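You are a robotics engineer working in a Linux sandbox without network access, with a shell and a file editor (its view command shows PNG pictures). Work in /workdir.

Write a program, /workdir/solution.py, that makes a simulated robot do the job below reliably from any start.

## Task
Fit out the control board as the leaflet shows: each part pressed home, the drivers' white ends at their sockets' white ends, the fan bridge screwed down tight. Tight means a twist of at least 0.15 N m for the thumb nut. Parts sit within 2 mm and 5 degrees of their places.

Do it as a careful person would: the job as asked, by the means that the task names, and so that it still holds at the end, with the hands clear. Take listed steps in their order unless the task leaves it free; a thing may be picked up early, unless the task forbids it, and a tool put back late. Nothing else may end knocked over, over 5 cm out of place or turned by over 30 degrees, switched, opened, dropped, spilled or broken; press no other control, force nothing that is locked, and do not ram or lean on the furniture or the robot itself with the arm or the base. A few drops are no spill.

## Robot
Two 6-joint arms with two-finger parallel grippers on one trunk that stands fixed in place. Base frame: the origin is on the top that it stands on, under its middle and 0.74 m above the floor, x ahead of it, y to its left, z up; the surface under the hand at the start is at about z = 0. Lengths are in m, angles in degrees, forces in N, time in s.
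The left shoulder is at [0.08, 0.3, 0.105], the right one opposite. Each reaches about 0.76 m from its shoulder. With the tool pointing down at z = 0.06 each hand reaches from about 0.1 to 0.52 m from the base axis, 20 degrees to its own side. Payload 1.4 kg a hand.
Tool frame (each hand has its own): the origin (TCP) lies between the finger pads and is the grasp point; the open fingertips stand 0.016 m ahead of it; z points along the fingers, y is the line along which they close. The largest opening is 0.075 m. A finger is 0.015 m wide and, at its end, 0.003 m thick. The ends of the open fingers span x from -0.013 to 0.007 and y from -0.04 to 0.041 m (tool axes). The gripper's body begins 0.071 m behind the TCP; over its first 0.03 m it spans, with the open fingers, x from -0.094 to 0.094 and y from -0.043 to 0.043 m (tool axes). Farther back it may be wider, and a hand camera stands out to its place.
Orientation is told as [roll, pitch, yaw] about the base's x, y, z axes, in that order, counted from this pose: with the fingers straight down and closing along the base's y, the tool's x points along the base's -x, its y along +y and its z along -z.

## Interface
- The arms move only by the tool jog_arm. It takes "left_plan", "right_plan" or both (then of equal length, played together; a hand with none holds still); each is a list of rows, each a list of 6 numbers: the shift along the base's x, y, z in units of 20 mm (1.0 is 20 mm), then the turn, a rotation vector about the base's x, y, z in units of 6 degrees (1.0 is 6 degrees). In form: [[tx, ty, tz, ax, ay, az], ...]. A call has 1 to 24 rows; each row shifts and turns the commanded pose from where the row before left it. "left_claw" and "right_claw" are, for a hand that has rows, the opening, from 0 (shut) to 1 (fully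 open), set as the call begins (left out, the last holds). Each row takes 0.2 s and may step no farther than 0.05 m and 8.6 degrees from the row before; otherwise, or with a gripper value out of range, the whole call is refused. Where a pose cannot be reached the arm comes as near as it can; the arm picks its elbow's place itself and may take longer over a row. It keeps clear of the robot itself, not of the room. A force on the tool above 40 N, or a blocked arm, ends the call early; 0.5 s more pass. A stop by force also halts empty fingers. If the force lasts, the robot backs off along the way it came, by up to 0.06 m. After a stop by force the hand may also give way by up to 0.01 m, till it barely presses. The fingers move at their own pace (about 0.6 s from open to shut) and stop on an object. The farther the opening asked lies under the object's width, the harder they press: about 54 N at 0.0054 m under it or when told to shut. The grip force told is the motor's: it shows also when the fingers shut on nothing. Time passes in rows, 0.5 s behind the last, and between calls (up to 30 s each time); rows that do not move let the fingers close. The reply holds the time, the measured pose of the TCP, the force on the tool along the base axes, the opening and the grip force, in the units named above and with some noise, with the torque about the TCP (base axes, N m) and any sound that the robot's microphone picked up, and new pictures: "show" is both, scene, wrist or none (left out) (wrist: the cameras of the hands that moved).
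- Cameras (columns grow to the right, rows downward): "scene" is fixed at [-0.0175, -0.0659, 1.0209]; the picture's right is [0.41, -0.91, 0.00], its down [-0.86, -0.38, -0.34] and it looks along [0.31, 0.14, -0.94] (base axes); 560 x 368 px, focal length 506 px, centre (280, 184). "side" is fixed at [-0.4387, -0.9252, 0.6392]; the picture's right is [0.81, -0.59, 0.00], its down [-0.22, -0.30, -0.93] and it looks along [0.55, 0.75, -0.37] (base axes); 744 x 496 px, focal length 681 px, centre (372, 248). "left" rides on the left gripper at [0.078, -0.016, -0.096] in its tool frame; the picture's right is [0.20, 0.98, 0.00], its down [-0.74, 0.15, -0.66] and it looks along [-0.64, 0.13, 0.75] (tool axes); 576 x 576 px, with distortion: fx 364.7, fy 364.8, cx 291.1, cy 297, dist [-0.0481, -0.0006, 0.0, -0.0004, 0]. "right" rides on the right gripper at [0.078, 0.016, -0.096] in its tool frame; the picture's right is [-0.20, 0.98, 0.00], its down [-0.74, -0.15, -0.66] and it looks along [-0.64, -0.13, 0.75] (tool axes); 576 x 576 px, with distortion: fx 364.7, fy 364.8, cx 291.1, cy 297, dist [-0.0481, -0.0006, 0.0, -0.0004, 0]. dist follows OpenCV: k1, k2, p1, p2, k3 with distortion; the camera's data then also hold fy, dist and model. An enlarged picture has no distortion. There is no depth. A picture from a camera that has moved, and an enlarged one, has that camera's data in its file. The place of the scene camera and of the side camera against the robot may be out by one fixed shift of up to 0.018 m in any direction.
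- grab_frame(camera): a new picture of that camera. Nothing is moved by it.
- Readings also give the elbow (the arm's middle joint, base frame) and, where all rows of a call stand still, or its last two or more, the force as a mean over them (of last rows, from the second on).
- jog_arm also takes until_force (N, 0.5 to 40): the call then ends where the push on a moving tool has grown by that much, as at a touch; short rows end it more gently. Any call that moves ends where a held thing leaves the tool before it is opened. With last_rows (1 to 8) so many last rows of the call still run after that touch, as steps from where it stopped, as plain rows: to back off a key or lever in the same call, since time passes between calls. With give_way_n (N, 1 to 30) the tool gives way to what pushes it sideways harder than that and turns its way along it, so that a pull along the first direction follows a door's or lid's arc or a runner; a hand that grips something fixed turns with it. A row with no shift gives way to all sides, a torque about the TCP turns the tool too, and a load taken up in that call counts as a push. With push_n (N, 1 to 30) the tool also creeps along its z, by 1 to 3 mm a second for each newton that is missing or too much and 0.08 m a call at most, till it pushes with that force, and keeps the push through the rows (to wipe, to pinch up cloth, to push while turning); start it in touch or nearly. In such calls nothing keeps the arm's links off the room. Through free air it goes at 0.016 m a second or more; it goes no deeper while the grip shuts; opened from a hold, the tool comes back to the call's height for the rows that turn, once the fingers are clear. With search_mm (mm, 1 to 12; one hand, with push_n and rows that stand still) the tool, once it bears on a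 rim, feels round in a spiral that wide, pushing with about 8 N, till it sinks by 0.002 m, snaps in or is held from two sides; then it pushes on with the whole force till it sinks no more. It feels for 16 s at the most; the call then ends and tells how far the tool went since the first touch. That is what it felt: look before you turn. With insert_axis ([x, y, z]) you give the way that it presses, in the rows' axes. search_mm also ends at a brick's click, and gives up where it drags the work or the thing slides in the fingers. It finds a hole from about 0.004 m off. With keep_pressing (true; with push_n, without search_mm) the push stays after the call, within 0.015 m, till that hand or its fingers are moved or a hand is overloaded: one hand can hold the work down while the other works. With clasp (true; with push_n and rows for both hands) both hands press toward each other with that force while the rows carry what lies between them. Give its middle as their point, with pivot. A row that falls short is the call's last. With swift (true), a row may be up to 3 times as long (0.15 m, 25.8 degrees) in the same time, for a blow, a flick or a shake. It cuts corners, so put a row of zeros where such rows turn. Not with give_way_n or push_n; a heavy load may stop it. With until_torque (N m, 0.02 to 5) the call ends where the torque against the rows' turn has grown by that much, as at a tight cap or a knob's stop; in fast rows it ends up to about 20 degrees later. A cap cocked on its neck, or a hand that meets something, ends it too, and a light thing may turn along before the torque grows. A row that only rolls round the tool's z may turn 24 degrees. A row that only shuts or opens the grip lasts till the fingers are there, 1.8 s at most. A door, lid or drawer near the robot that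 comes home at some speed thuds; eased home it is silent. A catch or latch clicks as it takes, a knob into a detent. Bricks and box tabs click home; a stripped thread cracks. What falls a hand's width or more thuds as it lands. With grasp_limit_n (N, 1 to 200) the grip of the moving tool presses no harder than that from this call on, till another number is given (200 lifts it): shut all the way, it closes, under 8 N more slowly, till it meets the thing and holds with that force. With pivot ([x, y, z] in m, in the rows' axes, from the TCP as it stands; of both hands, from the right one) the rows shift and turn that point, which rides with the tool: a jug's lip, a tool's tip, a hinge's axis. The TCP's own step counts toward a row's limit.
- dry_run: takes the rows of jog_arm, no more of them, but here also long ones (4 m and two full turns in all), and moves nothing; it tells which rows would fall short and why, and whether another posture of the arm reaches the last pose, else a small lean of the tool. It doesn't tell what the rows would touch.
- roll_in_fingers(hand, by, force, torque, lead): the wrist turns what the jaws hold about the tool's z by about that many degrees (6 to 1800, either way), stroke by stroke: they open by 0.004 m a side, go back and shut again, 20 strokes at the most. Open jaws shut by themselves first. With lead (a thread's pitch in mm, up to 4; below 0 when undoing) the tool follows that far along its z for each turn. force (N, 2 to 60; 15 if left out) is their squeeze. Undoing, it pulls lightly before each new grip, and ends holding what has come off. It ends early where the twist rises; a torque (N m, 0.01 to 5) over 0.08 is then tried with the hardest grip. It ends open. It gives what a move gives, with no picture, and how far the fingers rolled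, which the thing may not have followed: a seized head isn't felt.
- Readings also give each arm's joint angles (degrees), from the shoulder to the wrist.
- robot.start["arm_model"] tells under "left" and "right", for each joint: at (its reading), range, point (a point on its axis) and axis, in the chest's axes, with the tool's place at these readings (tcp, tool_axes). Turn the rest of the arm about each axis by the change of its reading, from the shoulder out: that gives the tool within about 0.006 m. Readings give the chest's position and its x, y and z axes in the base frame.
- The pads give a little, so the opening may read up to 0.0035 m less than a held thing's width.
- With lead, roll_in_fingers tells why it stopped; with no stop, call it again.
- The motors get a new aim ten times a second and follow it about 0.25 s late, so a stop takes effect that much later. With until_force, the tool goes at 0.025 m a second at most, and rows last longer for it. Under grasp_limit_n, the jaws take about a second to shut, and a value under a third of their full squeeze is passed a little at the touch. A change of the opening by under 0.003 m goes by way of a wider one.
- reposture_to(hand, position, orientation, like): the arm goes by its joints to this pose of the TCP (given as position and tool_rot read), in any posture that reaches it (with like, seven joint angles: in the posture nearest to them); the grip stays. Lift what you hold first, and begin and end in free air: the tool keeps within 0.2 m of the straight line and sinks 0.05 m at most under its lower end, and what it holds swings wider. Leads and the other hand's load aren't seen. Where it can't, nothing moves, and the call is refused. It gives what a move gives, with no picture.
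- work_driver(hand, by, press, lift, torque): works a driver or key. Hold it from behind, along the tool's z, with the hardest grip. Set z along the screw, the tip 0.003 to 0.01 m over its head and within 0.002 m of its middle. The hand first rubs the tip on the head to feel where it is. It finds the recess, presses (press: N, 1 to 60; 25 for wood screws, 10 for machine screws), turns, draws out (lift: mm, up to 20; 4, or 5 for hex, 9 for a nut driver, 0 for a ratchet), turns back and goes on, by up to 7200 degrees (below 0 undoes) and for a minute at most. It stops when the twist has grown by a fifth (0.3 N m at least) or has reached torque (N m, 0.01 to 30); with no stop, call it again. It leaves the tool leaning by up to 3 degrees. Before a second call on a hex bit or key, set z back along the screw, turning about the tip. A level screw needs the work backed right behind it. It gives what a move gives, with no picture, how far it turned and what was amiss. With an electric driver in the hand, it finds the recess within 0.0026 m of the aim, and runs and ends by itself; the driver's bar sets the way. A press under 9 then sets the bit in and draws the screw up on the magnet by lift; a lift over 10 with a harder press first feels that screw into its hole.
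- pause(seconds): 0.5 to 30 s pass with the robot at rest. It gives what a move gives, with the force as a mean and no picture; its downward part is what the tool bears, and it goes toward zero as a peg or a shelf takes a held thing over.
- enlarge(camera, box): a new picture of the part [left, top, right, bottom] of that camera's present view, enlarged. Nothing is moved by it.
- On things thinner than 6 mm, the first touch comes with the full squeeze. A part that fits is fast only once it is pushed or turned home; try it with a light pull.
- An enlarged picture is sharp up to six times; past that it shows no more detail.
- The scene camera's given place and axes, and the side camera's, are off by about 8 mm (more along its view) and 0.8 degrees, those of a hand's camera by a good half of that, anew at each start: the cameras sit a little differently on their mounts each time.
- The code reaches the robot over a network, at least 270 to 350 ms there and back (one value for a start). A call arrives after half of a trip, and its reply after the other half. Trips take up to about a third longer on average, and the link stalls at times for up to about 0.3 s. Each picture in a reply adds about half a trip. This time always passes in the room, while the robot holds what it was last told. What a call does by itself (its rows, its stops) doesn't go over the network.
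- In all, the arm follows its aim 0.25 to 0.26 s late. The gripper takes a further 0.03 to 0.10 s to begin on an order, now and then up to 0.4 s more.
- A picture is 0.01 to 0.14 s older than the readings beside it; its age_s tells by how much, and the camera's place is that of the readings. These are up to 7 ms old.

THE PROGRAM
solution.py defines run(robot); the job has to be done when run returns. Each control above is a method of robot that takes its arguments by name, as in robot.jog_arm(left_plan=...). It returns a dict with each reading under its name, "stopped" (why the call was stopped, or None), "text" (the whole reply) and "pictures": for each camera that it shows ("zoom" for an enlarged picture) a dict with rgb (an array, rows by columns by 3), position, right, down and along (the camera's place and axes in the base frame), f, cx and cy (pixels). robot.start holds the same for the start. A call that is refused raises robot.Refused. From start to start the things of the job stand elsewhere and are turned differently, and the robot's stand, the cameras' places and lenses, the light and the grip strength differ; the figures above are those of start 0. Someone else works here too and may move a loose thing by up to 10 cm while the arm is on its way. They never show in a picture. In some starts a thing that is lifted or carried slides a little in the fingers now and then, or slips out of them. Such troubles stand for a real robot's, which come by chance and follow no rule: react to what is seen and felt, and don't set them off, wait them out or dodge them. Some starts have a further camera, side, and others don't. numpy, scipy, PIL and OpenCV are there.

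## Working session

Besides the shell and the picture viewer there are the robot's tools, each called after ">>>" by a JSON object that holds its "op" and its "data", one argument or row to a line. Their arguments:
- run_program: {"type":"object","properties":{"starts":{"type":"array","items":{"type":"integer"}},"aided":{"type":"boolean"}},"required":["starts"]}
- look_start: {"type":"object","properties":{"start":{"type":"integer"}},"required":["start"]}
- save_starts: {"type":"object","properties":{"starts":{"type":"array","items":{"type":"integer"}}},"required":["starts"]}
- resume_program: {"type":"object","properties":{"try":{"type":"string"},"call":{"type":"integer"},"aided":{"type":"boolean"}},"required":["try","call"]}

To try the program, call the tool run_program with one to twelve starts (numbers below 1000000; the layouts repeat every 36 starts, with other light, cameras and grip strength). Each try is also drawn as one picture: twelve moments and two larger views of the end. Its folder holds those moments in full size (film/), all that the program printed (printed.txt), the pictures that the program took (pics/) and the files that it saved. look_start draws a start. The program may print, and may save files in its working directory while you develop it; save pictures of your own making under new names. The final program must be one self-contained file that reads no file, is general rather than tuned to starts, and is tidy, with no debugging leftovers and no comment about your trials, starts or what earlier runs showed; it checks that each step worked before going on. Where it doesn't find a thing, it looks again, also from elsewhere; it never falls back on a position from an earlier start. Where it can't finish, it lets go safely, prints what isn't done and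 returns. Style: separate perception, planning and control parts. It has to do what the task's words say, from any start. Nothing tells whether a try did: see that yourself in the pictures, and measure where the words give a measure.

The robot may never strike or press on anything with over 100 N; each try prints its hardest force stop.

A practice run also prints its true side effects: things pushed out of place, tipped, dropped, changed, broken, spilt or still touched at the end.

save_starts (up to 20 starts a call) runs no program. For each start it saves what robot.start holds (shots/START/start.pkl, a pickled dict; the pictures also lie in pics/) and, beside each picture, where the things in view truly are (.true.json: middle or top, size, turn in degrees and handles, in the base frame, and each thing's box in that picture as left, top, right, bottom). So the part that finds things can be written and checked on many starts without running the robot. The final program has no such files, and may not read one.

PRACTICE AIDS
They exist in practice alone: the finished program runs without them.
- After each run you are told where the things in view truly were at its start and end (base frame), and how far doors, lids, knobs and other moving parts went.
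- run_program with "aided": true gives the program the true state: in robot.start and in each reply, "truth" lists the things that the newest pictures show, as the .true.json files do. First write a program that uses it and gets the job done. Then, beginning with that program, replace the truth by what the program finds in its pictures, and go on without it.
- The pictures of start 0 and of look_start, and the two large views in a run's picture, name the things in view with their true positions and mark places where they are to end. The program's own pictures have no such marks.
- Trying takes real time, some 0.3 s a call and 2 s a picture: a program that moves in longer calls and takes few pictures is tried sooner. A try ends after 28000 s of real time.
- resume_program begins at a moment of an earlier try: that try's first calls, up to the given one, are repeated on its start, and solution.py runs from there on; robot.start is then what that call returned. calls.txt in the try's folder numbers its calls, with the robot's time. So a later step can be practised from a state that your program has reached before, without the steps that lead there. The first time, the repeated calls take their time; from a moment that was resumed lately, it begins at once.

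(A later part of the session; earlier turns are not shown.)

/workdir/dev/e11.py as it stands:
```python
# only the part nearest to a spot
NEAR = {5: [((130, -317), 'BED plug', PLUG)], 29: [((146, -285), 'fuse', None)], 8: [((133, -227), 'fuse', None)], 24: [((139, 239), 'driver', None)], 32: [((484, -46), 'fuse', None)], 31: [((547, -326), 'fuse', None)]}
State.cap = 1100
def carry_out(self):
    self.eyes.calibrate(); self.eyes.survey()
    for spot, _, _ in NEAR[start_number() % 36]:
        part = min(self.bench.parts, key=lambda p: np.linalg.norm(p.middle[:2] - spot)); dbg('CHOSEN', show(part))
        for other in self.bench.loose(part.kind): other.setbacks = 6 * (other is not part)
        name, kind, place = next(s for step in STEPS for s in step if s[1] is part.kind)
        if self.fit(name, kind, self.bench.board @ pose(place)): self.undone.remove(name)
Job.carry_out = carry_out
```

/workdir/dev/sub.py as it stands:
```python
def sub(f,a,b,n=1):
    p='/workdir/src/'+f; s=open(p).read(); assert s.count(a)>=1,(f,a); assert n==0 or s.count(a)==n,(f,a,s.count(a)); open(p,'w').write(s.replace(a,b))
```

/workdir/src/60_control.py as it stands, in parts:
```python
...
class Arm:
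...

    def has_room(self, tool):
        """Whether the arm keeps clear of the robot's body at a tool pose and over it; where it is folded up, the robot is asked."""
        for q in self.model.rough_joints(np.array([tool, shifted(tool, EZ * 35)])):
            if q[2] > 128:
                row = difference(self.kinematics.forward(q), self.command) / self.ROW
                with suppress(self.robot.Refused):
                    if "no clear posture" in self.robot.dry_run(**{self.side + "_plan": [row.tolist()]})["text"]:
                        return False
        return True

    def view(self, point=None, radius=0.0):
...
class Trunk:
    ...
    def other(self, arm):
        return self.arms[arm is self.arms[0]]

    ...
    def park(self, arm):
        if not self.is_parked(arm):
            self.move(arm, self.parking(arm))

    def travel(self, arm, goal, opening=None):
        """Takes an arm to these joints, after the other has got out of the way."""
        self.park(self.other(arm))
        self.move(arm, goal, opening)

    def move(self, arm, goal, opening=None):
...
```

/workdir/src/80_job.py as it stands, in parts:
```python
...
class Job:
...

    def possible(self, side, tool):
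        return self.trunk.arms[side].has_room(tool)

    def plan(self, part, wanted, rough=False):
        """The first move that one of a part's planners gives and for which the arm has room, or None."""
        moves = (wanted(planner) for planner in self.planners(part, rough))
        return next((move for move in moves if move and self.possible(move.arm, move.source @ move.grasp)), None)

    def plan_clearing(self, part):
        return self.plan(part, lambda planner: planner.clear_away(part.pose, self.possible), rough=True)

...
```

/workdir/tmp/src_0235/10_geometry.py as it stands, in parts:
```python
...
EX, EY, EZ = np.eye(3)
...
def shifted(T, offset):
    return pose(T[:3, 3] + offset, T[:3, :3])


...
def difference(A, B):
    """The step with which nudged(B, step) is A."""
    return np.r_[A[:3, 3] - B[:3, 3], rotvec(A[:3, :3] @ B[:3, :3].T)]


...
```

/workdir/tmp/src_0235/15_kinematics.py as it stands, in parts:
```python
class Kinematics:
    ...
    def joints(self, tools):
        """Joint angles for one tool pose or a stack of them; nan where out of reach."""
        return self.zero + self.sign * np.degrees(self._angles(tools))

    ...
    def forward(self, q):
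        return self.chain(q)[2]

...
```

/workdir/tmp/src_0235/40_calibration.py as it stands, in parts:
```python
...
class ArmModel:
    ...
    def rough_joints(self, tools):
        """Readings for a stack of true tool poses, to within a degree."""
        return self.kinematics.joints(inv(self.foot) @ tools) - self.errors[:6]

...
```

```bash
cd /workdir; cat src/70_eyes.py
```

```text
# ======================================================================================
# Looking: taking the hands' cameras to where they see what is needed
# ======================================================================================

class Eyes:
    """Keeps the knowledge of the arms and of the bench up to date."""

    def __init__(self, trunk):
        self.trunk, self.bench = trunk, trunk.bench
        self.calibration = Calibration([arm.model for arm in trunk.arms])

    # The arms and the board

    def calibrate(self):
        for arm in self.trunk.arms:
            view = arm.view()
            view.camera = arm.model.mount
            fit = fit_gripper(view, round(arm.gap))
            if fit.support > 0.3:
                self.calibration.add_mount(arm.model, fit)
        for arm in self.trunk.arms:
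            seen, tried = 0, []
            while seen < 9 and len(tried) < 18:
                with suppress(Setback):
                    seen += self.sight_board(arm, seen, tried)
            if seen < 5:
                raise Setback("the board was not found")

    def sight_board(self, arm, seen, tried):
        """Looks at the board from where that teaches most; tells whether it was seen."""
        calibration, model = self.calibration, arm.model
        tried.append(arm.q + 360)
        ahead = pose((350, 70 * (0, 0, 1, -1)[len(tried) % 4], BOARD_HEIGHT))
        expected = ahead if calibration.board is None else calibration.board
        distances = (340,) if seen == 0 else (260, 340) if seen < 3 else (190, 260, 340)
        tools, sights = arm.reach.viewpoints(expected[:3, 3], distances, self.trunk.boxes(arm), 40 if seen < 3 else 20)
        options = [(q, sight) for q, sight in zip(model.rough_joints(tools), sights) if np.abs(q - tried).max(1).min() > 15]

        def worth(option):
            q, sight = option
            far = np.abs(q - arm.q).max()
            if seen == 0:
                return -200 * sight[2] - 0.2 * far
            return np.linalg.slogdet(calibration.doubt(model, q))[1] - (far / (25 * seen + 10)) ** 2

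        if not options:
            return False
        tried[-1] = max(options[::len(options) // 250 + 1], key=worth)[0]
        self.trunk.travel(arm, tried[-1])
        doubt = 99 if calibration.board is None else 2.5 * np.sqrt(np.trace(calibration.doubt(model, arm.q)[:3, :3]))
        view = arm.view(expected[:3, 3], 115 + 1.5 * doubt)
        guesses = [expected] * (calibration.board is not None) + board_by_colour(view, expected[:3, 3])
        fit = find_board(view, guesses, doubt, arm.blockers())
        if fit:
            calibration.add_board(model, arm.q, arm.play, view.camera, fit)
            self.bench.fixtures[BOARD] = calibration.board
        return fit is not None

    # The whole bench

    def survey(self, near=None, kinds=(*SMALL_KINDS, BRIDGE)):
        """Looks over the bench, round a point first if one is given, till no part of these kinds is missing."""
        visited = []
        for sweep in range(3):
            interest = np.float32(WORK_AREA)
            if near is not None:
                interest *= 0.03 + np.exp(-0.5 * np.sum((CELLS - near[:2]) ** 2, axis=2) / 80 ** 2)
            charts = []
            for _ in range(14):
                with suppress(Setback):
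                    arm = self.look_from_afar(interest, visited)
                    charts.append(self.chart(arm))
                    interest[grown(charts[-1].shown, -14)] = 0
                    self.find_large_things(charts)
                    self.find_small_parts(arm, charts[-1], thorough=near is not None or sweep > 0)
                    self.bench.terrain.take(charts, self.bench.outlines())
                unseen = np.sum((interest > 0) & ~self.bench.terrain.paper) / WORK_AREA.sum()
                if not any(map(self.bench.missing, kinds)) and (near is not None or sweep or unseen < 0.1):
                    return
                if unseen < 0.015:
                    break

    def look_round(self, point):
        """Maps what has not been seen of the bench round a point; tells whether that freed any of it."""
        terrain, visited = self.bench.terrain, []
        near = grown(hull_of(point[None]), 140) & (CELLS[..., 0] < 600)
        unseen = near & ~terrain.shown & ~terrain.free
        interest = np.float32(unseen)
        for _ in range(3):
            if np.sum(interest) * CELL ** 2 > 600:
                with suppress(Setback):
                    arm = self.look_from_afar(interest, visited)
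                    terrain.take([self.chart(arm)], self.bench.outlines())
                    interest[terrain.shown] = 0
        return np.sum(unseen & terrain.free) * CELL ** 2 > 300

    def chart(self, arm):
        body = [each.reach.limb_boxes(each.q, 32)[0] for each in self.trunk.arms] + self.trunk.body[:2]
        return Chart(arm.view(), arm.blockers(), box_blockers(body))

    def look_from_afar(self, interest, visited):
        """Takes a camera to where it sees most of what is of interest, not from where it has been."""
        busy = [arm for arm in self.trunk.arms if not self.trunk.is_parked(arm)][-1:] or self.trunk.arms[:1]
        dense = cv2.GaussianBlur(interest[::5, ::5], (0, 0), 6, borderType=cv2.BORDER_CONSTANT)
        dense *= np.where(CELLS[::5, ::5, 1] * busy[0].reach.side > -30, 1.0, 0.2) * (interest[::5, ::5] > 0)
        target = np.r_[CELLS[::5, ::5][np.unravel_index(dense.argmax(), dense.shape)], 0]
        wanted = interest[::10, ::10] > 0
        points, weights = at_level(0)[::10, ::10][wanted], interest[::10, ::10][wanted]
        interest[grown(hull_of(target[None]), 20)] = 0
        arm = self.trunk.nearest(target)[0]
        tools, _ = arm.reach.viewpoints(np.minimum(target, (470, 999, 0)), (220, 250, 285, 320), self.trunk.boxes(arm), 14)
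        if not len(tools):
            raise Setback("no place to look from")
        tools = tools[::len(tools) // 300 + 1]
        lens = {**arm.lens, "f": 0.93 * arm.lens["f"]}
        view = View(lens, arm.model.mount)
        clear, worth = clear_pixels(view, [(gripper_shape(FULL_OPENING), np.eye(4))]), []
        clear = cv2.erode(np.uint8(clear), np.ones((5, 5)), borderValue=0) > 0
        joints = arm.model.rough_joints(tools)
        for tool, q in zip(tools, joints):
            view.camera = tool @ arm.model.mount
            again = sum(np.linalg.norm(view.camera[:3, 3] - eye) < 60 for eye in visited)
            worth.append((weights @ in_sight(view, clear, points) + 1e-3) / (1 + again) / (1 + np.abs(q - arm.q).max() / 400))
        visited.append((tools[np.argmax(worth)] @ arm.model.mount)[:3, 3])
        self.trunk.travel(arm, joints[np.argmax(worth)], FULL_OPENING)
        return arm

    def find_large_things(self, charts):
        for shape, material in ((PAD, "pink"), (STAND, "metal")):
            if shape not in self.bench.fixtures and (fit := find_flat(charts, shape, material)):
                self.bench.fixtures[shape] = pose((*fit.pose[:2, 3], 0), rot(EZ * heading_of(fit.pose)))
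        if self.bench.missing(BRIDGE) and (fit := find_flat(charts, BRIDGE.shape, BRIDGE.colour)):
            self.bench.add(Part(BRIDGE, fit.pose, np.linalg.inv(fit.information)))

    def find_small_parts(self, arm, chart, thorough):
        """Takes an enlarged picture of each spot in a chart that may be a missing part."""
        bench, tried = self.bench, []
        for kind, cue in [(kind, kind.colour or "hole") for kind in SMALL_KINDS] + [(NUT, "gleam")] * thorough:
            lookalikes = ("white", "metal") if cue == "gleam" else ("green", "brass")
            alike = [BOARD] if kind is PLUG and not thorough else [solid for solid in BOARD.solids if solid.material in lookalikes]
            while bench.missing(kind):
                known = [part.corners for part in bench.parts] + [apply(bench.board, each.corners) for each in alike]
                seeds = [seed for seed in chart.seeds(cue, known) if all(np.linalg.norm(seed - other) > 7 for other in tried)]
                if not seeds:
                    break
                tried.append(seeds[0])
                spot = chart.view.on_level(chart.view.pixels(seeds[0]), seeds[0][2] + bench.level_under(seeds[0]) / 2)
                view = arm.view(spot, 36)
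                middle = sample(view.rgb, view.pixels(spot + np.mgrid[-9:10, -9:10, :1].T[0]))
                kinds = [k for k in SMALL_KINDS if k is kind or kind.colour and k.colour and likeness(middle, k.colour).mean() > 0.08]
                sightings = identify([(view, arm.blockers() + bench.blockers(spot))], kinds, spot)
                sightings = [each for each in sightings if all(np.linalg.norm(each.part.middle - p.middle) > 9 for p in bench.parts)]
                if sightings and self.is_convincing(sightings[0]):
                    bench.ground(sightings[0].part)
                    bench.add(sightings[0].part)

    def is_convincing(self, sighting):
        """It takes more evidence for a part that isn't missed, and for a plug that may be just its socket."""
        part = sighting.part
        doubtful = not self.bench.missing(part.kind) or part.kind is PLUG and part.corners[:, 2].min() > BOARD_HEIGHT + 7
        return sighting.support > 0.55 and sighting.evidence > (150 if doubtful else 38)

    # One part

    def close_views(self, part):
        """Enlarged views (view, blockers) of a part from near by, each from another side."""
        centre, size = part.middle, part.kind.shape.reach
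        for arm in self.trunk.nearest(centre):
            boxes = self.trunk.boxes(arm, [part]) + [box_between(pose(centre * (1, 1, 0)), (-size, -size, 0), (size, size, centre[2] + 20))]
            tools, sights = arm.reach.viewpoints(centre, (170, 200, 235, 280) if size < 40 else (220, 260, 300), boxes, 12)
            joints = arm.model.rough_joints(tools)
            cost = (np.degrees(np.arccos(-sights[:, 2])) / 12 - 2.7) ** 2 + np.linalg.norm(tools[:, :3, 3] - centre, axis=1) / 70
            for _ in range(min(len(tools), 4)):
                k = np.argmin(cost + np.abs(joints - arm.q).max(1) / 40)
                cost = cost + 12 * np.maximum(sights @ sights[k] - 0.55, 0)
                with suppress(Setback):
                    self.trunk.travel(arm, joints[k], FULL_OPENING)
                    self.anchor(arm, centre)
                    yield arm.view(centre, size + 16), arm.blockers() + self.bench.blockers(centre, [part])

    def inspect(self, part):
        """Makes sure of a loose part's pose; if it is gone, it is forgotten and looked for."""
        views, best = [], None
        for sight in itertools.islice(self.close_views(part), 4):
            views.append(sight)
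            if len(part.kind.rests) > 1:
                sightings = identify(views, [part.kind], part.middle, guess=part)
            else:
                sightings = [fit_in_views(views[::-1], part.kind, part.pose, 14)]
            best = sightings[0] if sightings[0].support > 0.5 else None
            if best is None:
                views = []
                if sightings[0].support < 0.25:
                    break
                continue
            shift, turn = np.linalg.norm(offset_from(part.kind, best.part.pose, part.pose).reshape(2, 3), axis=1)
            if lead_of(sightings) > 30 and (len(views) > 1 or shift < 8 and turn < 10 and best.support > 0.65):
                break
        if best is None:
            self.lose(part, part.middle)
            raise Setback(f"the {part.kind.name} is not where it was")
        part.pose, part.covariance = best.part.pose, best.part.covariance
        self.bench.ground(part, flat=True)
        self.bench.terrain.take([], [part.corners])

    def lose(self, part, near):
        self.bench.parts = [other for other in self.bench.parts if other is not part]
        self.bench.last_seen[part.kind] = near

    def refit(self, arm, part):
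        """Brings a part's pose up to date from where the arm stands; tells whether it was seen."""
        self.anchor(arm, part.middle)
        view = arm.view(part.middle, part.kind.shape.reach + 12)
        prior = np.linalg.inv(loosened(part.covariance, 1.2, 0.7))
        fit = track(view, part.kind, part.pose, prior, arm.blockers() + self.bench.blockers(part.middle, [part]))
        if fit.support > 0.5:
            part.pose, part.covariance = fit.pose, np.linalg.inv(fit.information)
        return fit.support > 0.5

    def measure_load(self, arm, view=None):
        """Finds how the load sits in the fingers; tells whether it was seen."""
        kind, fresh = arm.load.kind, view is None
        view = copy(arm.view(apply(arm.carried, kind.shape.centre), kind.shape.reach + 8) if fresh else view)
        view.camera, hand = arm.model.mount, [(gripper_shape(round(arm.gap)), np.eye(4))]
        loose = belief((1.5, 2, 1.2), (1.5, 4, 3))
        fit = track(view, kind, arm.held, loose, hand, 6)
        if not fresh and np.all(np.abs(difference(fit.pose, arm.held)) < (0.8, 0.5, 0.8, 1.5, 2.5, 1.5)):
            fit = fit_shape(view, kind.shape, fit.pose, belief((0.5, 0.2, 0.5), (0.5, 1.5, 0.5)), 1.0, hand, expected=arm.held)
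        if fit.support > 0.4:
            arm.held = fit.pose
        return fit.support > 0.4

    def register(self, arm, point, radius):
        """Trims the arm's pose by a view of the board, or the bridge on it, and measures any load; gives the view."""
        view = arm.view(point, radius)
        if arm.load and not (self.measure_load(arm, view) or self.measure_load(arm)):
            raise Setback(f"the {arm.load.kind.name} can't be made out in the fingers")
        bridges = [(BRIDGE.shape, part.pose) for part in self.bench.parts if part.home and part.kind is BRIDGE]
        for shape, where in [(BOARD, self.bench.board), *bridges]:
            blockers = arm.blockers() + self.bench.blockers(point, [arm.load, shape])
            fit = fit_shape(view, shape, where, belief(1.5, 0.3), 3.0, blockers)
            if fit.support < 0.6:
                fit = max(fit, fit_shape(view, shape, where, belief(3, 0.5), 7.0, blockers), key=lambda each: each.evidence)
            if fit.support > 0.45 and fit.points > 40:
                arm.trim = where @ inv(fit.pose) @ arm.trim
                view.camera = arm.tool @ arm.model.mount
                return view
        raise Setback("the board can't be made out")

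    def anchor(self, arm, point):
        """At a point near the board, trims the arm's pose by the board if that is in sight."""
        local = apply(inv(self.bench.board), point)
        if np.all(np.abs(local[:2]) < (135, 100)):
            with suppress(Setback):
                self.register(arm, apply(self.bench.board, np.clip(local, (-80, -45, 0), (80, 50, 0))), 60)

    def check_seat(self, arm, part, seat):
        """Sees how a part sits in its place: its offset (shift, turn), or None if it isn't there."""
        kind = part.kind
        view = self.register(arm, seat[:3, 3], kind.shape.reach + 25)
        blockers = arm.blockers() + self.bench.blockers(seat[:3, 3], [part])
        fit = find_in_seat(view, kind, seat, blockers)
        if fit.support < 0.5:
            return None
        part.pose, part.covariance = fit.pose, np.linalg.inv(fit.information)
        return offset_from(kind, fit.pose, seat)
```

```bash
cd /workdir; python - <<'E'
exec(open('/workdir/dev/sub.py').read())
sub('60_control.py', '''    def has_room(self, tool):
        """Whether the arm keeps clear of the robot's body at a tool pose and over it; where it is folded up, the robot is asked."""
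        for q in self.model.rough_joints(np.array([tool, shifted(tool, EZ * 35)])):
            if q[2] > 128:
                row = difference(self.kinematics.forward(q), self.command) / self.ROW
                with suppress(self.robot.Refused):
                    if "no clear posture" in self.robot.dry_run(**{self.side + "_plan": [row.tolist()]})["text"]:
                        return False
        return True
''', '''    def is_barred(self, q):
        """Whether the robot would keep the arm from taking these joints."""
        row = difference(self.kinematics.forward(q), self.command) / self.ROW
        with suppress(self.robot.Refused):
            return "no clear posture" in self.robot.dry_run(**{self.side + "_plan": [row.tolist()]})["text"]
        return False
''')
sub('60_control.py', '''    def travel(self, arm, goal, opening=None):''', '''    def has_room(self, side, tool):
        """Whether an arm keeps clear of the robot's body at a tool pose and over it; where it is folded up, the robot is asked."""
        arm = self.arms[side]
        folded = [q for q in arm.model.rough_joints(np.array([tool, shifted(tool, EZ * 35)])) if q[2] > 128]
        if folded:
            self.park(self.other(arm))
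        return not any(map(arm.is_barred, folded))

    def travel(self, arm, goal, opening=None):''')
sub('80_job.py', '''    def possible(self, side, tool):
        return self.trunk.arms[side].has_room(tool)

''', '')
sub('80_job.py', 'self.possible(move.arm', 'self.trunk.has_room(move.arm')
sub('80_job.py', 'part.pose, self.possible)', 'part.pose, self.trunk.has_room)')
E
grep -n "has_room\|possible" src/*.py dev/hooks.py dev/e11.py | cut -c1-160; cat dev/hooks.py; cat dev/cap.py; cat dev/build.sh
```

```text
src/55_grasps.py:199:    def clear_away(self, where, possible):
src/55_grasps.py:200:        """A rough move that takes the part, as it lies, to where there is more room; `possible` vets each arm's tool poses."""
src/55_grasps.py:204:            if np.isfinite(vetted).sum() < 4 and possible(arm, sources[arm, k] @ self.grasps.poses[k]):
src/60_control.py:259:    def has_room(self, side, tool):
src/80_job.py:102:        return next((move for move in moves if move and self.trunk.has_room(move.arm, move.source @ move.grasp)), None)
src/80_job.py:105:        return self.plan(part, lambda planner: planner.clear_away(part.pose, self.trunk.has_room), rough=True)
dev/hooks.py:117:trace(Hands, 'screw_down', None, True); trace(Job, 'plan'); trace(Job, 'room_for', None, True); trace(Arm, 'has_room', lambda s, r, t: None if 


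# ---- development hooks ----
import pickle, time, sys, traceback, functools, collections
np.set_printoptions(precision=2, suppress=True, linewidth=200)
_logf = open('log.pkl', 'wb')
def log(tag, **k):
    pickle.dump((tag, k), _logf); _logf.flush()
def pack(view):
    return dict(png=cv2.imencode('.jpg', np.uint8(np.clip(view.rgb, 0, 255)), [cv2.IMWRITE_JPEG_QUALITY, 96, cv2.IMWRITE_JPEG_SAMPLING_FACTOR, cv2.IMWRITE_JPEG_SAMPLING_FACTOR_444])[1], f=view.f, cx=view.centre[0] + .5, cy=view.centre[1] + .5, camera=view.camera.copy())
G = collections.namedtuple('G', '')  # placeholder
class TimeUp(Exception): pass
class State: cap = 3000; over = 0; spy = None; job = None; depth = 0; shots = 0
class Spy:
    def __init__(s, robot):
        s.r = robot; s.start = robot.start; s.Refused = robot.Refused; s.n = 0; s.t0 = time.time(); s.clock = 0; s.last = robot.start; State.spy = s
    def __getattr__(s, name):
        if name.startswith('__'): raise AttributeError(name)
        def call(**k):
            s.n += 1
            if s.clock > State.cap:
                State.over += 1
                if State.over == 1 or State.over > 40: raise TimeUp()
            r = getattr(s.r, name)(**k); s.clock = r.get('clock') or s.clock
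            if 'left_position' in r: s.last = r
            extra = [l for l in r.get('text', '').split('\n') if l and not l.startswith(('left_', 'right_', 'chest', 'clock', 'left joints', 'right joints', 'stops so far')) and 'times; it has' not in l]
            if extra: dbg('[%s]' % name, ' | '.join(extra)[:500])
            log('call', n=s.n, name=name, args=k, reply={a: b for a, b in r.items() if a not in ('pictures', 'text')})
            return r
        return call
_out = open('debug.txt', 'w', buffering=1)
_print = print
def dbg(*a): _print('%4d %4.0f' % (State.spy.n, State.spy.clock) if State.spy else '', ' ' * State.depth, *a, file=_out)
def print(*a): dbg('PRINT', *a); (_print(*a) if State.depth == 0 else None)
KINDS_ALL = [*SMALL_KINDS, BRIDGE]
NAMES = {id(k.shape): k.name for k in KINDS_ALL}; NAMES[id(BOARD)] = 'board'; NAMES[id(PAD)] = 'pad'; NAMES[id(STAND)] = 'stand'
for _g in range(-2, 80): NAMES[id(gripper_shape(_g))] = _g
SHAPES = {k.name: k.shape for k in KINDS_ALL} | {'board': BOARD, 'pad': PAD, 'stand': STAND}
def pb(blockers): return [(NAMES[id(s)], w) for s, w in blockers if id(s) in NAMES]
def show(v):
    if isinstance(v, Part): return '%s@%s up%s' % (v.kind.name, np.round(v.middle), np.round(v.pose[2, :3], 1))
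    if isinstance(v, Arm): return v.side
    if isinstance(v, Kind): return v.name
    if isinstance(v, Move):
        lean = lambda T: round(float(np.degrees(np.arccos(np.clip(-(T @ v.grasp)[2, 2], -1, 1))) * np.sign((T @ v.grasp)[2, 0] + 1e-9)))
        return ('Rough' if v.rough else '') + 'Move(%.1f %s w%.0f+%.0f lean %d>%d %s up%s org%s)' % (v.cost, 'LR'[v.arm], v.width, v.spare, lean(v.source), lean(v.target), 'final' if v.final else np.round(v.target[:2, 3]), np.round(v.target[2, :3]), np.round(inv(v.grasp)[:3, 3], 1))
    if isinstance(v, np.ndarray): return str(np.round(v[:3, 3], 1)) if v.shape == (4, 4) else str(np.round(v, 2)) if v.size < 8 else ''
    if isinstance(v, (tuple, list)): return '(' + ' '.join(show(x) for x in v[:3]) + ')'
    if isinstance(v, (float, np.floating)): return '%.2f' % v
    return str(v) if isinstance(v, (str, int, bool, np.bool_, type(None))) else ''
def trace(cls, name, after=None, enter=False):
    f = getattr(cls, name)
    @functools.wraps(f)
    def g(self, *a, **k):
        head = name + ' ' + ' '.join(show(x) for x in a)
        if enter: dbg('>', head)
        State.depth += 1; t = time.process_time()
        try: r = f(self, *a, **k)
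        except Setback as e:
            State.depth -= 1
            if not getattr(e, 'told', 0): e.told = 1; dbg('SETBACK in', head, ':', e)
            raise
        State.depth -= 1; t = time.process_time() - t
        extra = after(self, r, *a, **k) if after else ''
        if extra is not None and not (enter and r is None and not extra): dbg(name if enter else head, '->', show(r), extra, '(cpu %.0f)' % t if t > 4 and not enter else '')
        return r
    setattr(cls, name, g)
def keep(tag, view, shape, where, blockers, **k):
    State.shots += 1
    log('fit', n=State.shots, call=State.spy.n, caller=tag, view=pack(view), pose=where, blockers=pb(blockers), shape=NAMES.get(id(shape)), **k); return '#%d' % State.shots
_track, _identify, _fit_shape, _Chart = track, identify, fit_shape, Chart
def track(view, kind, expected, prior, blockers, *a):
    fit = _track(view, kind, expected, prior, blockers, *a); c = sys._getframe(1).f_code.co_name
    if c == 'fit_in_views' and sys._getframe(2).f_code.co_name != 'inspect': return fit
    dbg(c, keep(c, view, kind.shape, fit.pose, blockers, start=expected, prior=prior), np.round(difference(fit.pose, expected), 1), 'sup %.2f' % fit.support); return fit
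def identify(views, kinds, centre, *a, **kw):
    r = _identify(views, kinds, centre, *a, **kw)
    if r:
        p = r[0].part; dbg('identify', keep('identify', views[-1][0], p.kind.shape, p.pose, views[-1][1], centre=centre, kinds=[k.name for k in kinds], nviews=len(views)), show(p), 'ev %.0f lead %.0f sup %.2f low %.1f' % (r[0].evidence, lead_of(r), r[0].support, p.corners[:, 2].min()))
    return r
def fit_shape(view, shape, start, prior, reach=1.5, blockers=(), **k):
    fit = _fit_shape(view, shape, start, prior, reach, blockers, **k); f = sys._getframe(1); c = f.f_code.co_name
    if c == 'register':
        p = f.f_locals['point']; dbg(NAMES[id(shape)], keep(c, view, shape, fit.pose, blockers, start=start), np.round(apply(fit.pose @ inv(start), p) - p, 1), 'sup %.2f n %d' % (fit.support, fit.points))
    return fit
_find_in_seat = find_in_seat
def find_in_seat(view, kind, seat, blockers):
    fit = _find_in_seat(view, kind, seat, blockers); dbg('seat', keep('seat', view, kind.shape, fit.pose, blockers, start=seat), 'sup %.2f' % fit.support); return fit
class Chart(_Chart):
    def __init__(s, view, blockers, body):
        _Chart.__init__(s, view, blockers, body); dbg('chart', keep('chart', view, PAD, np.eye(4), blockers), np.round(view.camera[:3, 3]))
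def _force(arm): return 'F%s gap %.1f' % (np.array(State.spy.last[arm.side + '_contact_force']), arm.gap)
def _rel(arm): return ('part-seat %s ' % np.round(offset_from(arm.load.kind, arm.carried, State.seatpose), 1) if arm.load and getattr(State, 'seatpose', None) is not None and np.linalg.norm(arm.carried[:3, 3] - State.seatpose[:3, 3]) < 25 else 'z %.1f ' % arm.tool[2, 3]) + _force(arm)
def snapshot(job):
    b = job.bench; t = b.terrain
    return dict(n=State.spy.n, fixtures={NAMES[id(s)]: w for s, w in b.fixtures.items()}, parts=[(p.kind.name, p.pose, p.covariance, p.home) for p in b.parts], terrain=np.packbits([t.free, t.shown, t.paper]),
                arms=[dict(errors=a.model.errors, command=a.command, q=a.q, aim=a.aim, play=a.play, lead=a.lead, in_step=a.in_step, gap=a.gap) for a in job.trunk.arms], undone=list(job.undone))
def restore(job, d):
    b = job.bench; K = {k.name: k for k in KINDS_ALL}
    b.fixtures = {SHAPES[n]: w for n, w in d['fixtures'].items()}; b.parts = [Part(K[n], w, c, h) for n, w, c, h in d['parts']]
    b.terrain.free, b.terrain.shown, b.terrain.paper = np.unpackbits(d['terrain'])[:3 * NOWHERE.size].reshape(3, *NOWHERE.shape) > 0; b.terrain.update()
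    for a, s in zip(job.trunk.arms, d['arms']):
        a.model.adopt(s["errors"]); a.command = s.get("command", a.kinematics.forward(s["aim"])); a.q, a.aim, a.play, a.lead, a.in_step, a.gap = (s[k] for k in ('q', 'aim', 'play', 'lead', 'in_step', 'gap'))
    job.undone = list(d['undone'])
_advance = Job.advance
def advance(self, part, seat):
    State.seatpose = seat; log('state', **snapshot(self)); return _advance(self, part, seat)
Job.advance = advance
def _surveyed(self, r, *a):
    if State.job: log('state', **snapshot(State.job))
    return 'missing %s fixtures %s' % ([k.name for k in KINDS_ALL if self.bench.missing(k)], [NAMES[id(s)] for s in self.bench.fixtures])
trace(Eyes, 'calibrate'); trace(Eyes, 'survey', _surveyed, True); trace(Eyes, 'check_seat'); trace(Eyes, 'look_round')
trace(Trunk, 'move', lambda *a, **k: None); trace(Arm, 'jog', lambda *a, **k: None)
trace(Arm, 'lower', lambda s, r, *a: _rel(s)); trace(Arm, 'push', lambda s, r, *a: _rel(s))
trace(Hands, 'pick', lambda s, r, *a: _force(r), True); trace(Hands, 'reach_round', lambda s, r, p, m: 'err %s' % np.round(difference(r.tool, p.pose @ m.grasp), 1))
trace(Hands, 'set_down', None, True); trace(Hands, 'insert', None, True); trace(Hands, 'line_up', lambda s, r, arm, seat: _rel(arm) + ' q3 %.0f' % arm.q[2]); trace(Hands, 'press', None, True); trace(Hands, 'recover', None, True)
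trace(Hands, 'screw_down', None, True); trace(Job, 'plan'); trace(Job, 'room_for', None, True); trace(Arm, 'has_room', lambda s, r, t: None if r else str(np.round(s.model.rough_joints(t)))); trace(Job, 'advance', None, True); trace(Job, 'fit', None, True)
_init = Job.__init__
def __init__(self, robot): _init(self, robot); State.job = self
Job.__init__ = __init__
_follow = Arm.follow
def follow(self, way, *a, **k):
    _follow(self, way, *a, **k); callers = [sys._getframe(i).f_code.co_name for i in (1, 2)]
    if 'work_loose' in callers: dbg('loose', np.round(self.carried[:3, 3], 1), np.round(difference(self.carried, self.load.pose), 1), 'lag %.0f' % self.lag, _force(self), State.spy.last[self.side + '_torque'])
    if 'stroke' in callers and 'bearing' in k: State.twists.append('%.2f/%.1f' % (self.torque[2], (self.aim - self.q)[5]))
Arm.follow = follow
_stroke = Hands.stroke
def stroke(self, arm, *a):
    State.twists = []
    try: return _stroke(self, arm, *a)
    finally: dbg('twists', ' '.join(State.twists))
Hands.stroke = stroke
def start_number(): return int(os.getcwd().split('start')[-1].split('_')[0])
_run = run
def run(robot):
    try: _run(Spy(robot))
    except TimeUp: dbg('TIME UP')
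    except Exception: dbg(traceback.format_exc()); raise
    finally: dbg('END wall %.0f cpu %.0f' % (time.time() - State.spy.t0, time.process_time()))
State.cap = 3800
#!/bin/bash
# build.sh [dev files...]: sources, then any development additions
cd /workdir; cat src/*.py "$@" > solution.py; python3 -m py_compile solution.py && wc -l solution.py
```

```bash
cd /workdir; cat src/55_grasps.py
```

```text
# ======================================================================================
# Planning: grasps, and setting a part down to grasp it anew
# ======================================================================================

SPARE_OPENING, RELEASE_OPENING = 11.0, 5.0
SET_DOWN_COST = 8.0
STROKE_STEP = 6


@dataclass
class Grasps:
    """Tool poses in a part's frame; those of one `family` differ by a shift only."""
    poses: np.ndarray
    widths: np.ndarray
    costs: np.ndarray
    family: np.ndarray


def beside_finger(points, places, margin):
    """Which points, shifted to each place (x, z) in the tool's frame, lie within a finger's outline."""
    x, z = points[:, 0] + places[:, :1], points[:, 2] + places[:, 1:]
    back, front = (np.interp(-z, -FINGER[:, 0], FINGER[:, k]) for k in (1, 2))
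    return (z < 16 + margin) & (z > -6) & (x > back - margin) & (x < front + margin)


def lowest_places(kind, R, face_middle):
    """For a part that rests flat, the places of a face's middle in the tool's frame at which the fingertips just clear the table."""
    places = []
    for up in kind.rests:
        slope, height = up @ R, up @ face_middle - (kind.shape.corners @ up).min()
        if height < 4 and abs(slope[1]) < 0.1 and slope[2] < -0.4:
            places += [(x, np.max((height - 0.9 + (FINGER_CORNERS - EX * x) @ slope) / slope[2])) for x in np.arange(-12, 8, 1.0)]
    return places


@lru_cache(maxsize=None)
def grasps_of(kind):
    rows, flips = [], (0,) if 180 in kind.turns else (0, 180)
    for family, ((heading, width, length, bottom, top), flip, lean) in enumerate(itertools.product(kind.holds, flips, kind.leans)):
        closing, middle = rot(EZ * (heading + flip)) @ EX, EZ * (top + bottom) / 2
        approach = rot(closing * lean) @ -EZ
        R = np.column_stack([np.cross(closing, approach), closing, approach])
        usual = list(itertools.product(np.arange(-12, 7, 2.0), np.arange(0, 19, 1.5)))
        places = np.array(usual + lowest_places(kind, R, middle))
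        grid = np.array(list(itertools.product(np.linspace(-0.47, 0.47, 15) * length, np.linspace(-0.47, 0.47, 15) * (top - bottom))))
        face = np.outer(grid[:, 0], np.cross(EZ, closing)) + np.outer(grid[:, 1], EZ)
        wider = kind.shape.corners[np.abs(kind.shape.corners @ closing) > width / 2 + 1] - middle
        on_pad, in_the_way = beside_finger(face @ R, places, -0.5), beside_finger(wider @ R, places, 1.5).any(1)
        share = on_pad.mean(1) + 1e-6
        askew = np.abs(on_pad @ grid[:, 0]) / (share * len(grid))
        costs = (45 / (share * length * (top - bottom))) ** 2 + (askew / 4) ** 2 + 2.0 * (1 - share) ** 2
        costs += (min(abs(lean), 60) / 60) ** 2 + ((places[:, 1] - 9) / 14) ** 2 + 99 * in_the_way
        limits = np.where(np.arange(len(places)) < len(usual), min(costs.min() + 2.8, 30), 12)
        for k in np.flatnonzero(costs < limits):
            rows.append((pose(middle - R @ (places[k, 0], 0, places[k, 1]), R), width, costs[k], family))
    return Grasps(*(np.array(column) for column in zip(*rows)))


def pinches_of(kind, where):
    """Rough grasps from above, across a part in any direction, for when its faces can't be had."""
    corners, body = apply(where, kind.shape.corners), apply(where, EZ * np.mean(kind.holds[0][3:]))
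    bottom, top = corners[:, 2].min(), corners[:, 2].max()
    pad = np.array([(x, 0, z) for z in range(4, 17) for x in np.linspace(-6, 5, 12)])
    rows, along = [], where[:3, np.abs(where[2, :3]).argmin()]
    for heading, lean, depth in itertools.product(range(0, 360, 10), range(-50, 51, 5), {min(top - bottom - 0.8, d) for d in (7, 13)}):
        R = rot(EZ * (heading + np.degrees(np.arctan2(along[1], along[0])))) @ rot(EY * lean) @ DOWN
        across, points = corners @ R[:, 1], pad @ R.T
        lowest = points[:, 2].min()
        origin = (body - points[points[:, 2] < lowest + depth].mean(0)) * (1, 1, 0) + EZ * (top - depth - lowest)
        origin += R[:, 1] * ((across.max() + across.min()) / 2 - origin @ R[:, 1])
        skew = np.degrees(np.arccos(min(np.abs(R[:, 1] @ where[:3, :3]).max(), 1)))
        if np.ptp(across) < 60:
            rows.append((inv(where) @ pose(origin, R), np.ceil(np.ptp(across)), (skew / 20) ** 2 + (lean / 40) ** 2 + 10 / depth, len(rows)))
    return Grasps(*(np.array(column) for column in zip(*rows)))


def grasp_costs(reach, grasps, where, boxes, spare, lift, among=True, comfort=6.0):
    """The cost of each grasp (or of those among them) on a part that has this pose and is to be lifted so high."""
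    costs = np.full(len(grasps.poses), np.inf)
    wanted = among & np.isfinite(floor_costs(grasps, where))
    for width in np.unique(grasps.widths[wanted]):
        rows = np.flatnonzero(wanted & (grasps.widths == width))
        costs[rows] = reach.costs(where @ grasps.poses[rows], reach.hand(width + spare, width), boxes, lift, comfort)
    return costs


def floor_costs(grasps, where):
    """The part of each grasp's cost that comes from the table alone, roughly."""
    body = [(-94, 28, -52, 3), (-94, 45, -90, 4), (86, 27, -89, 3), (104, 27, -110, 4)]
    x, y, z, margin = np.array([(x, 5, z, 0) for x, _, z in FINGER_CORNERS] + body).T
    up = (where @ grasps.poses)[:, 2, :, None]
    gaps = (up[:, 0] * x - np.abs(up[:, 1]) * (y + grasps.widths[:, None] / 2) + up[:, 2] * z + up[:, 3] - margin).min(1)
    return np.where(gaps > 0.2, 2 * np.maximum(1 - gaps / 6, 0) ** 2, np.inf)


def way_out(kind, where, board):
    """The level shift that frees a part which is caught under the printed board; zero if it isn't caught."""
    corners, lo, hi = apply(inv(board) @ where, kind.shape.corners), BOARD.lo[0, :2], BOARD.hi[0, :2]
    if not np.any((corners[:, 2] < -3) & np.all((corners[:, :2] > lo - 1) & (corners[:, :2] < hi + 1), axis=1)):
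        return np.zeros(3)
    lengths = np.r_[hi - corners[:, :2].min(0), corners[:, :2].max(0) - lo]
    return board[:3, :3] @ (EX, EY, -EX, -EY)[lengths.argmin()] * (lengths.min() + 6)


def resting_pose(kind, spot, up, heading):
    R = rot(EZ * heading) @ rot_between(up, EZ)
    middle = R @ kind.shape.centre
    return pose((spot[0] - middle[0], spot[1] - middle[1], -(kind.shape.corners @ R[2]).min()), R)


def slanted(kind, up, where):
    """An axis of rest, leaned toward the one that is up now by no more than lets the part tip the rest of the way."""
    aside = where[2, :3] - up * (up @ where[2, :3])
    corners = kind.shape.corners - kind.shape.centre
    height = -(corners @ up).min()
    foot = -(corners[corners @ up < 0.7 - height] @ unit(aside)).min()
    return unit(up + aside * np.clip(0.5 * foot / height, 0, 0.18))


@dataclass
class Move:
    """One arm takes a part from the source and leaves it at the target; `cost` counts later moves too."""
    cost: float
    arm: int
    grasp: np.ndarray
    width: float
    spare: float
    source: np.ndarray
    target: np.ndarray
    final: bool
    rough: bool = False


class MovePlanner:
    """Finds the next move of a part toward its place; `boxes` holds the obstacles for each arm."""

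    def __init__(self, reaches, kind, grasps, boxes, board, spots, spare):
        self.reaches, self.kind, self.grasps, self.boxes = reaches, kind, grasps, boxes
        self.board, self.spots, self.spare = board, spots, spare

    def best_turns(self, where, cost_of):
        """For each arm and grasp, the least cost over the part's like poses, and the pose that has it."""
        poses = like_poses(self.kind, where)
        costs = np.array([[cost_of(reach, boxes, each) for reach, boxes in zip(self.reaches, self.boxes)] for each in poses])
        return costs.min(0), poses[costs.argmin(0)]

    def taking(self, where, comfort=6.0):
        slide = way_out(self.kind, where, self.board)

        def cost_of(reach, boxes, source):
            costs = grasp_costs(reach, self.grasps, source, boxes, self.spare, 12, comfort=comfort)
            for share in (0.33, 0.67, 1) if slide.any() else ():
                costs += np.minimum(grasp_costs(reach, self.grasps, shifted(source, share * slide), boxes, 0, 12, costs < np.inf), 30) / 3
            rows = np.flatnonzero(costs < np.inf)
            tools = source @ self.grasps.poses[rows]
            costs[rows] += 5 * reach.blind(pose(30 * EZ) @ tools, apply(source, self.kind.shape.centre), boxes)
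            costs[rows] += np.minimum(reach.sway(tools), 12) * slide.any()
            return costs
        return self.best_turns(where, cost_of)

    def seating(self, seat):
        def cost_of(reach, boxes, goal):
            home = grasp_costs(reach, self.grasps, goal, boxes, RELEASE_OPENING, self.kind.pins + 4)
            partly = grasp_costs(reach, self.grasps, shifted(goal, EZ * (self.kind.pins - 4)), boxes, RELEASE_OPENING, 8, np.isinf(home))
            return np.minimum(home, partly + 4) + np.minimum(reach.sway(goal @ self.grasps.poses), 5)
        return self.best_turns(seat, cost_of)

    def cheapest(self, table, sources, target, final):
        arm, grasp = np.unravel_index(table.argmin(), table.shape)
        return Move(float(table[arm, grasp]) + SET_DOWN_COST * (not final), arm, self.grasps.poses[grasp], self.grasps.widths[grasp],
                    self.spare, sources[arm, grasp], target[arm, grasp] if final else target, final)

    def through(self, values, sources, rests):
        """The cheapest way to each resting pose, given what each arm's grasps have cost so far."""
        moves = []
        for up in rests:
            poses = np.array([resting_pose(self.kind, spot, up, heading) for spot in self.spots for heading in range(0, 360, 20)])
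            costs = np.full((len(poses),) + values.shape, np.inf, np.float32)
            for arm, (reach, boxes) in enumerate(zip(self.reaches, self.boxes)):
                total = values[arm] + self.grasps.costs + floor_costs(self.grasps, poses[0])
                order = np.argsort(total)[:np.isfinite(total).sum()]
                chosen = order[np.unique(self.grasps.family[order], return_index=True)[1]]
                for width in np.unique(self.grasps.widths[chosen]):
                    rows = chosen[self.grasps.widths[chosen] == width]
                    tools = (poses[:, None] @ self.grasps.poses[rows]).reshape(-1, 4, 4)
                    found = reach.costs(tools, reach.hand(width + SPARE_OPENING)[::-3], boxes, 25, comfort=16, table=False)
                    costs[:, arm, rows] = found.reshape(len(poses), -1) + total[rows]
            moves += [self.cheapest(table, sources, where, False) for where, table in zip(poses, costs)]
        return moves

    def aside(self, where, slant=0.0):
        """The best move that sets the part down elsewhere, or None; set down on a slant, it tips the rest of the way."""
        rests = [unit(up + slant * where[2, :3]) for up in self.kind.rests] + [-EZ] * int(where[2, 2] < -0.9)
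        moves = self.through(*self.taking(where), rests) if self.spots else []
        return min((move for move in moves if move.cost < np.inf), key=lambda move: move.cost - 12 * move.target[2, 2], default=None)

    def clear_away(self, where, possible):
        """A rough move that takes the part, as it lies, to where there is more room; `possible` vets each arm's tool poses."""
        costs, sources = self.taking(where, 16)
        vetted, ranks = np.full(costs.shape, np.inf), (costs + self.grasps.costs).ravel()
        for arm, k in zip(*np.unravel_index(np.argsort(ranks)[:min(np.isfinite(ranks).sum(), 100)], costs.shape)):
            if np.isfinite(vetted).sum() < 4 and possible(arm, sources[arm, k] @ self.grasps.poses[k]):
                vetted[arm, k] = costs[arm, k]
        moves = [move for move in self.through(vetted, sources, [where[2, :3]]) if move.cost < np.inf] if self.spots else []
        regular = MovePlanner(self.reaches, self.kind, grasps_of(self.kind), self.boxes, self.board, [], SPARE_OPENING)

        def ease(move):
            return np.sum(np.exp(-(regular.taking(move.target)[0] + regular.grasps.costs) / 3))
        moves = sorted(moves, key=lambda move: move.cost)[:8]
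        return replace(min(moves, key=lambda move: move.cost - np.log(ease(move) + 1e-9)), rough=True) if moves else None

    def toward(self, where, seat, tried):
        """The first move of the cheapest plan of up to three moves, or None; it shuns rests that were tried."""
        kind, (taking, sources), (seating, goals) = self.kind, self.taking(where), self.seating(seat)
        best = self.cheapest(taking + self.grasps.costs + seating, sources, goals, True)
        if best.cost > 1.5 * SET_DOWN_COST and self.spots:
            firsts = [replace(first, cost=first.cost + 5 * sum(up @ first.target[2, :3] > 0.8 for up in tried))
                      for first in self.through(taking, sources, [slanted(kind, up, where) for up in kind.rests])]
            lasts = self.through(seating, goals, kind.rests)
            onward = [last.cost - SET_DOWN_COST for last in lasts]
            best = min([best] + [replace(first, cost=first.cost + rest) for first, rest in zip(firsts, onward)], key=lambda move: move.cost)
            for first, last in sorted(zip(firsts, lasts), key=lambda pair: pair[0].cost)[:30:3]:
                if best.cost > max(first.cost + 1.5 * SET_DOWN_COST, 3.5 * SET_DOWN_COST):
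                    seconds = self.through(*self.taking(last.target), [slanted(kind, kind.rests[0], last.target)])
                    rest = min(second.cost + rest for second, rest in zip(seconds, onward))
                    best = min(best, replace(first, cost=first.cost + rest), key=lambda move: move.cost)
        return best if best.cost < np.inf else None


def plan_stroke(reach, seat, boxes):
    """The longest clockwise run of tool poses round a nut that stands on its stud, and its worth."""
    runs = []
    for lean in range(-18, 19, 6):
        grasp = pose(EZ * 16, rot(EY * lean) @ DOWN) @ pose(EZ * -7)
        ring = np.array([seat @ pose(rotation=rot(-EZ * turn)) @ grasp for turn in range(0, 720, STROKE_STEP)])
        blocked = reach.costs(ring, reach.hand(NUT.holds[0][1] + SPARE_OPENING), boxes, NUT.pins) > 1.2
        runs += [(len(run) * STROKE_STEP - 4 * abs(lean), run[1:]) for run in np.split(ring, np.flatnonzero(blocked))]
    return max(runs, key=lambda run: run[0])


def free_spots(boxes, terrain, near, radius, count=4):
    """Places on the table with most room round them, some way apart, where a part of this radius can lie."""
    grid = np.array(list(itertools.product(range(175, 460, 15), range(-330, 331, 15), [2.0])))
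    room = np.minimum(box_gaps(grid[:, None], np.zeros(1), boxes, radius + 90).min(1), terrain.gaps(grid))
    worth = np.where(room > radius + 16, room - 0.1 * np.linalg.norm(grid - near, axis=1), -np.inf)
    spots = []
    while len(spots) < count and worth.max() > -np.inf:
        spots.append(grid[worth.argmax()])
        worth[np.linalg.norm(grid - spots[-1], axis=1) < 85] = -np.inf
    return spots
```

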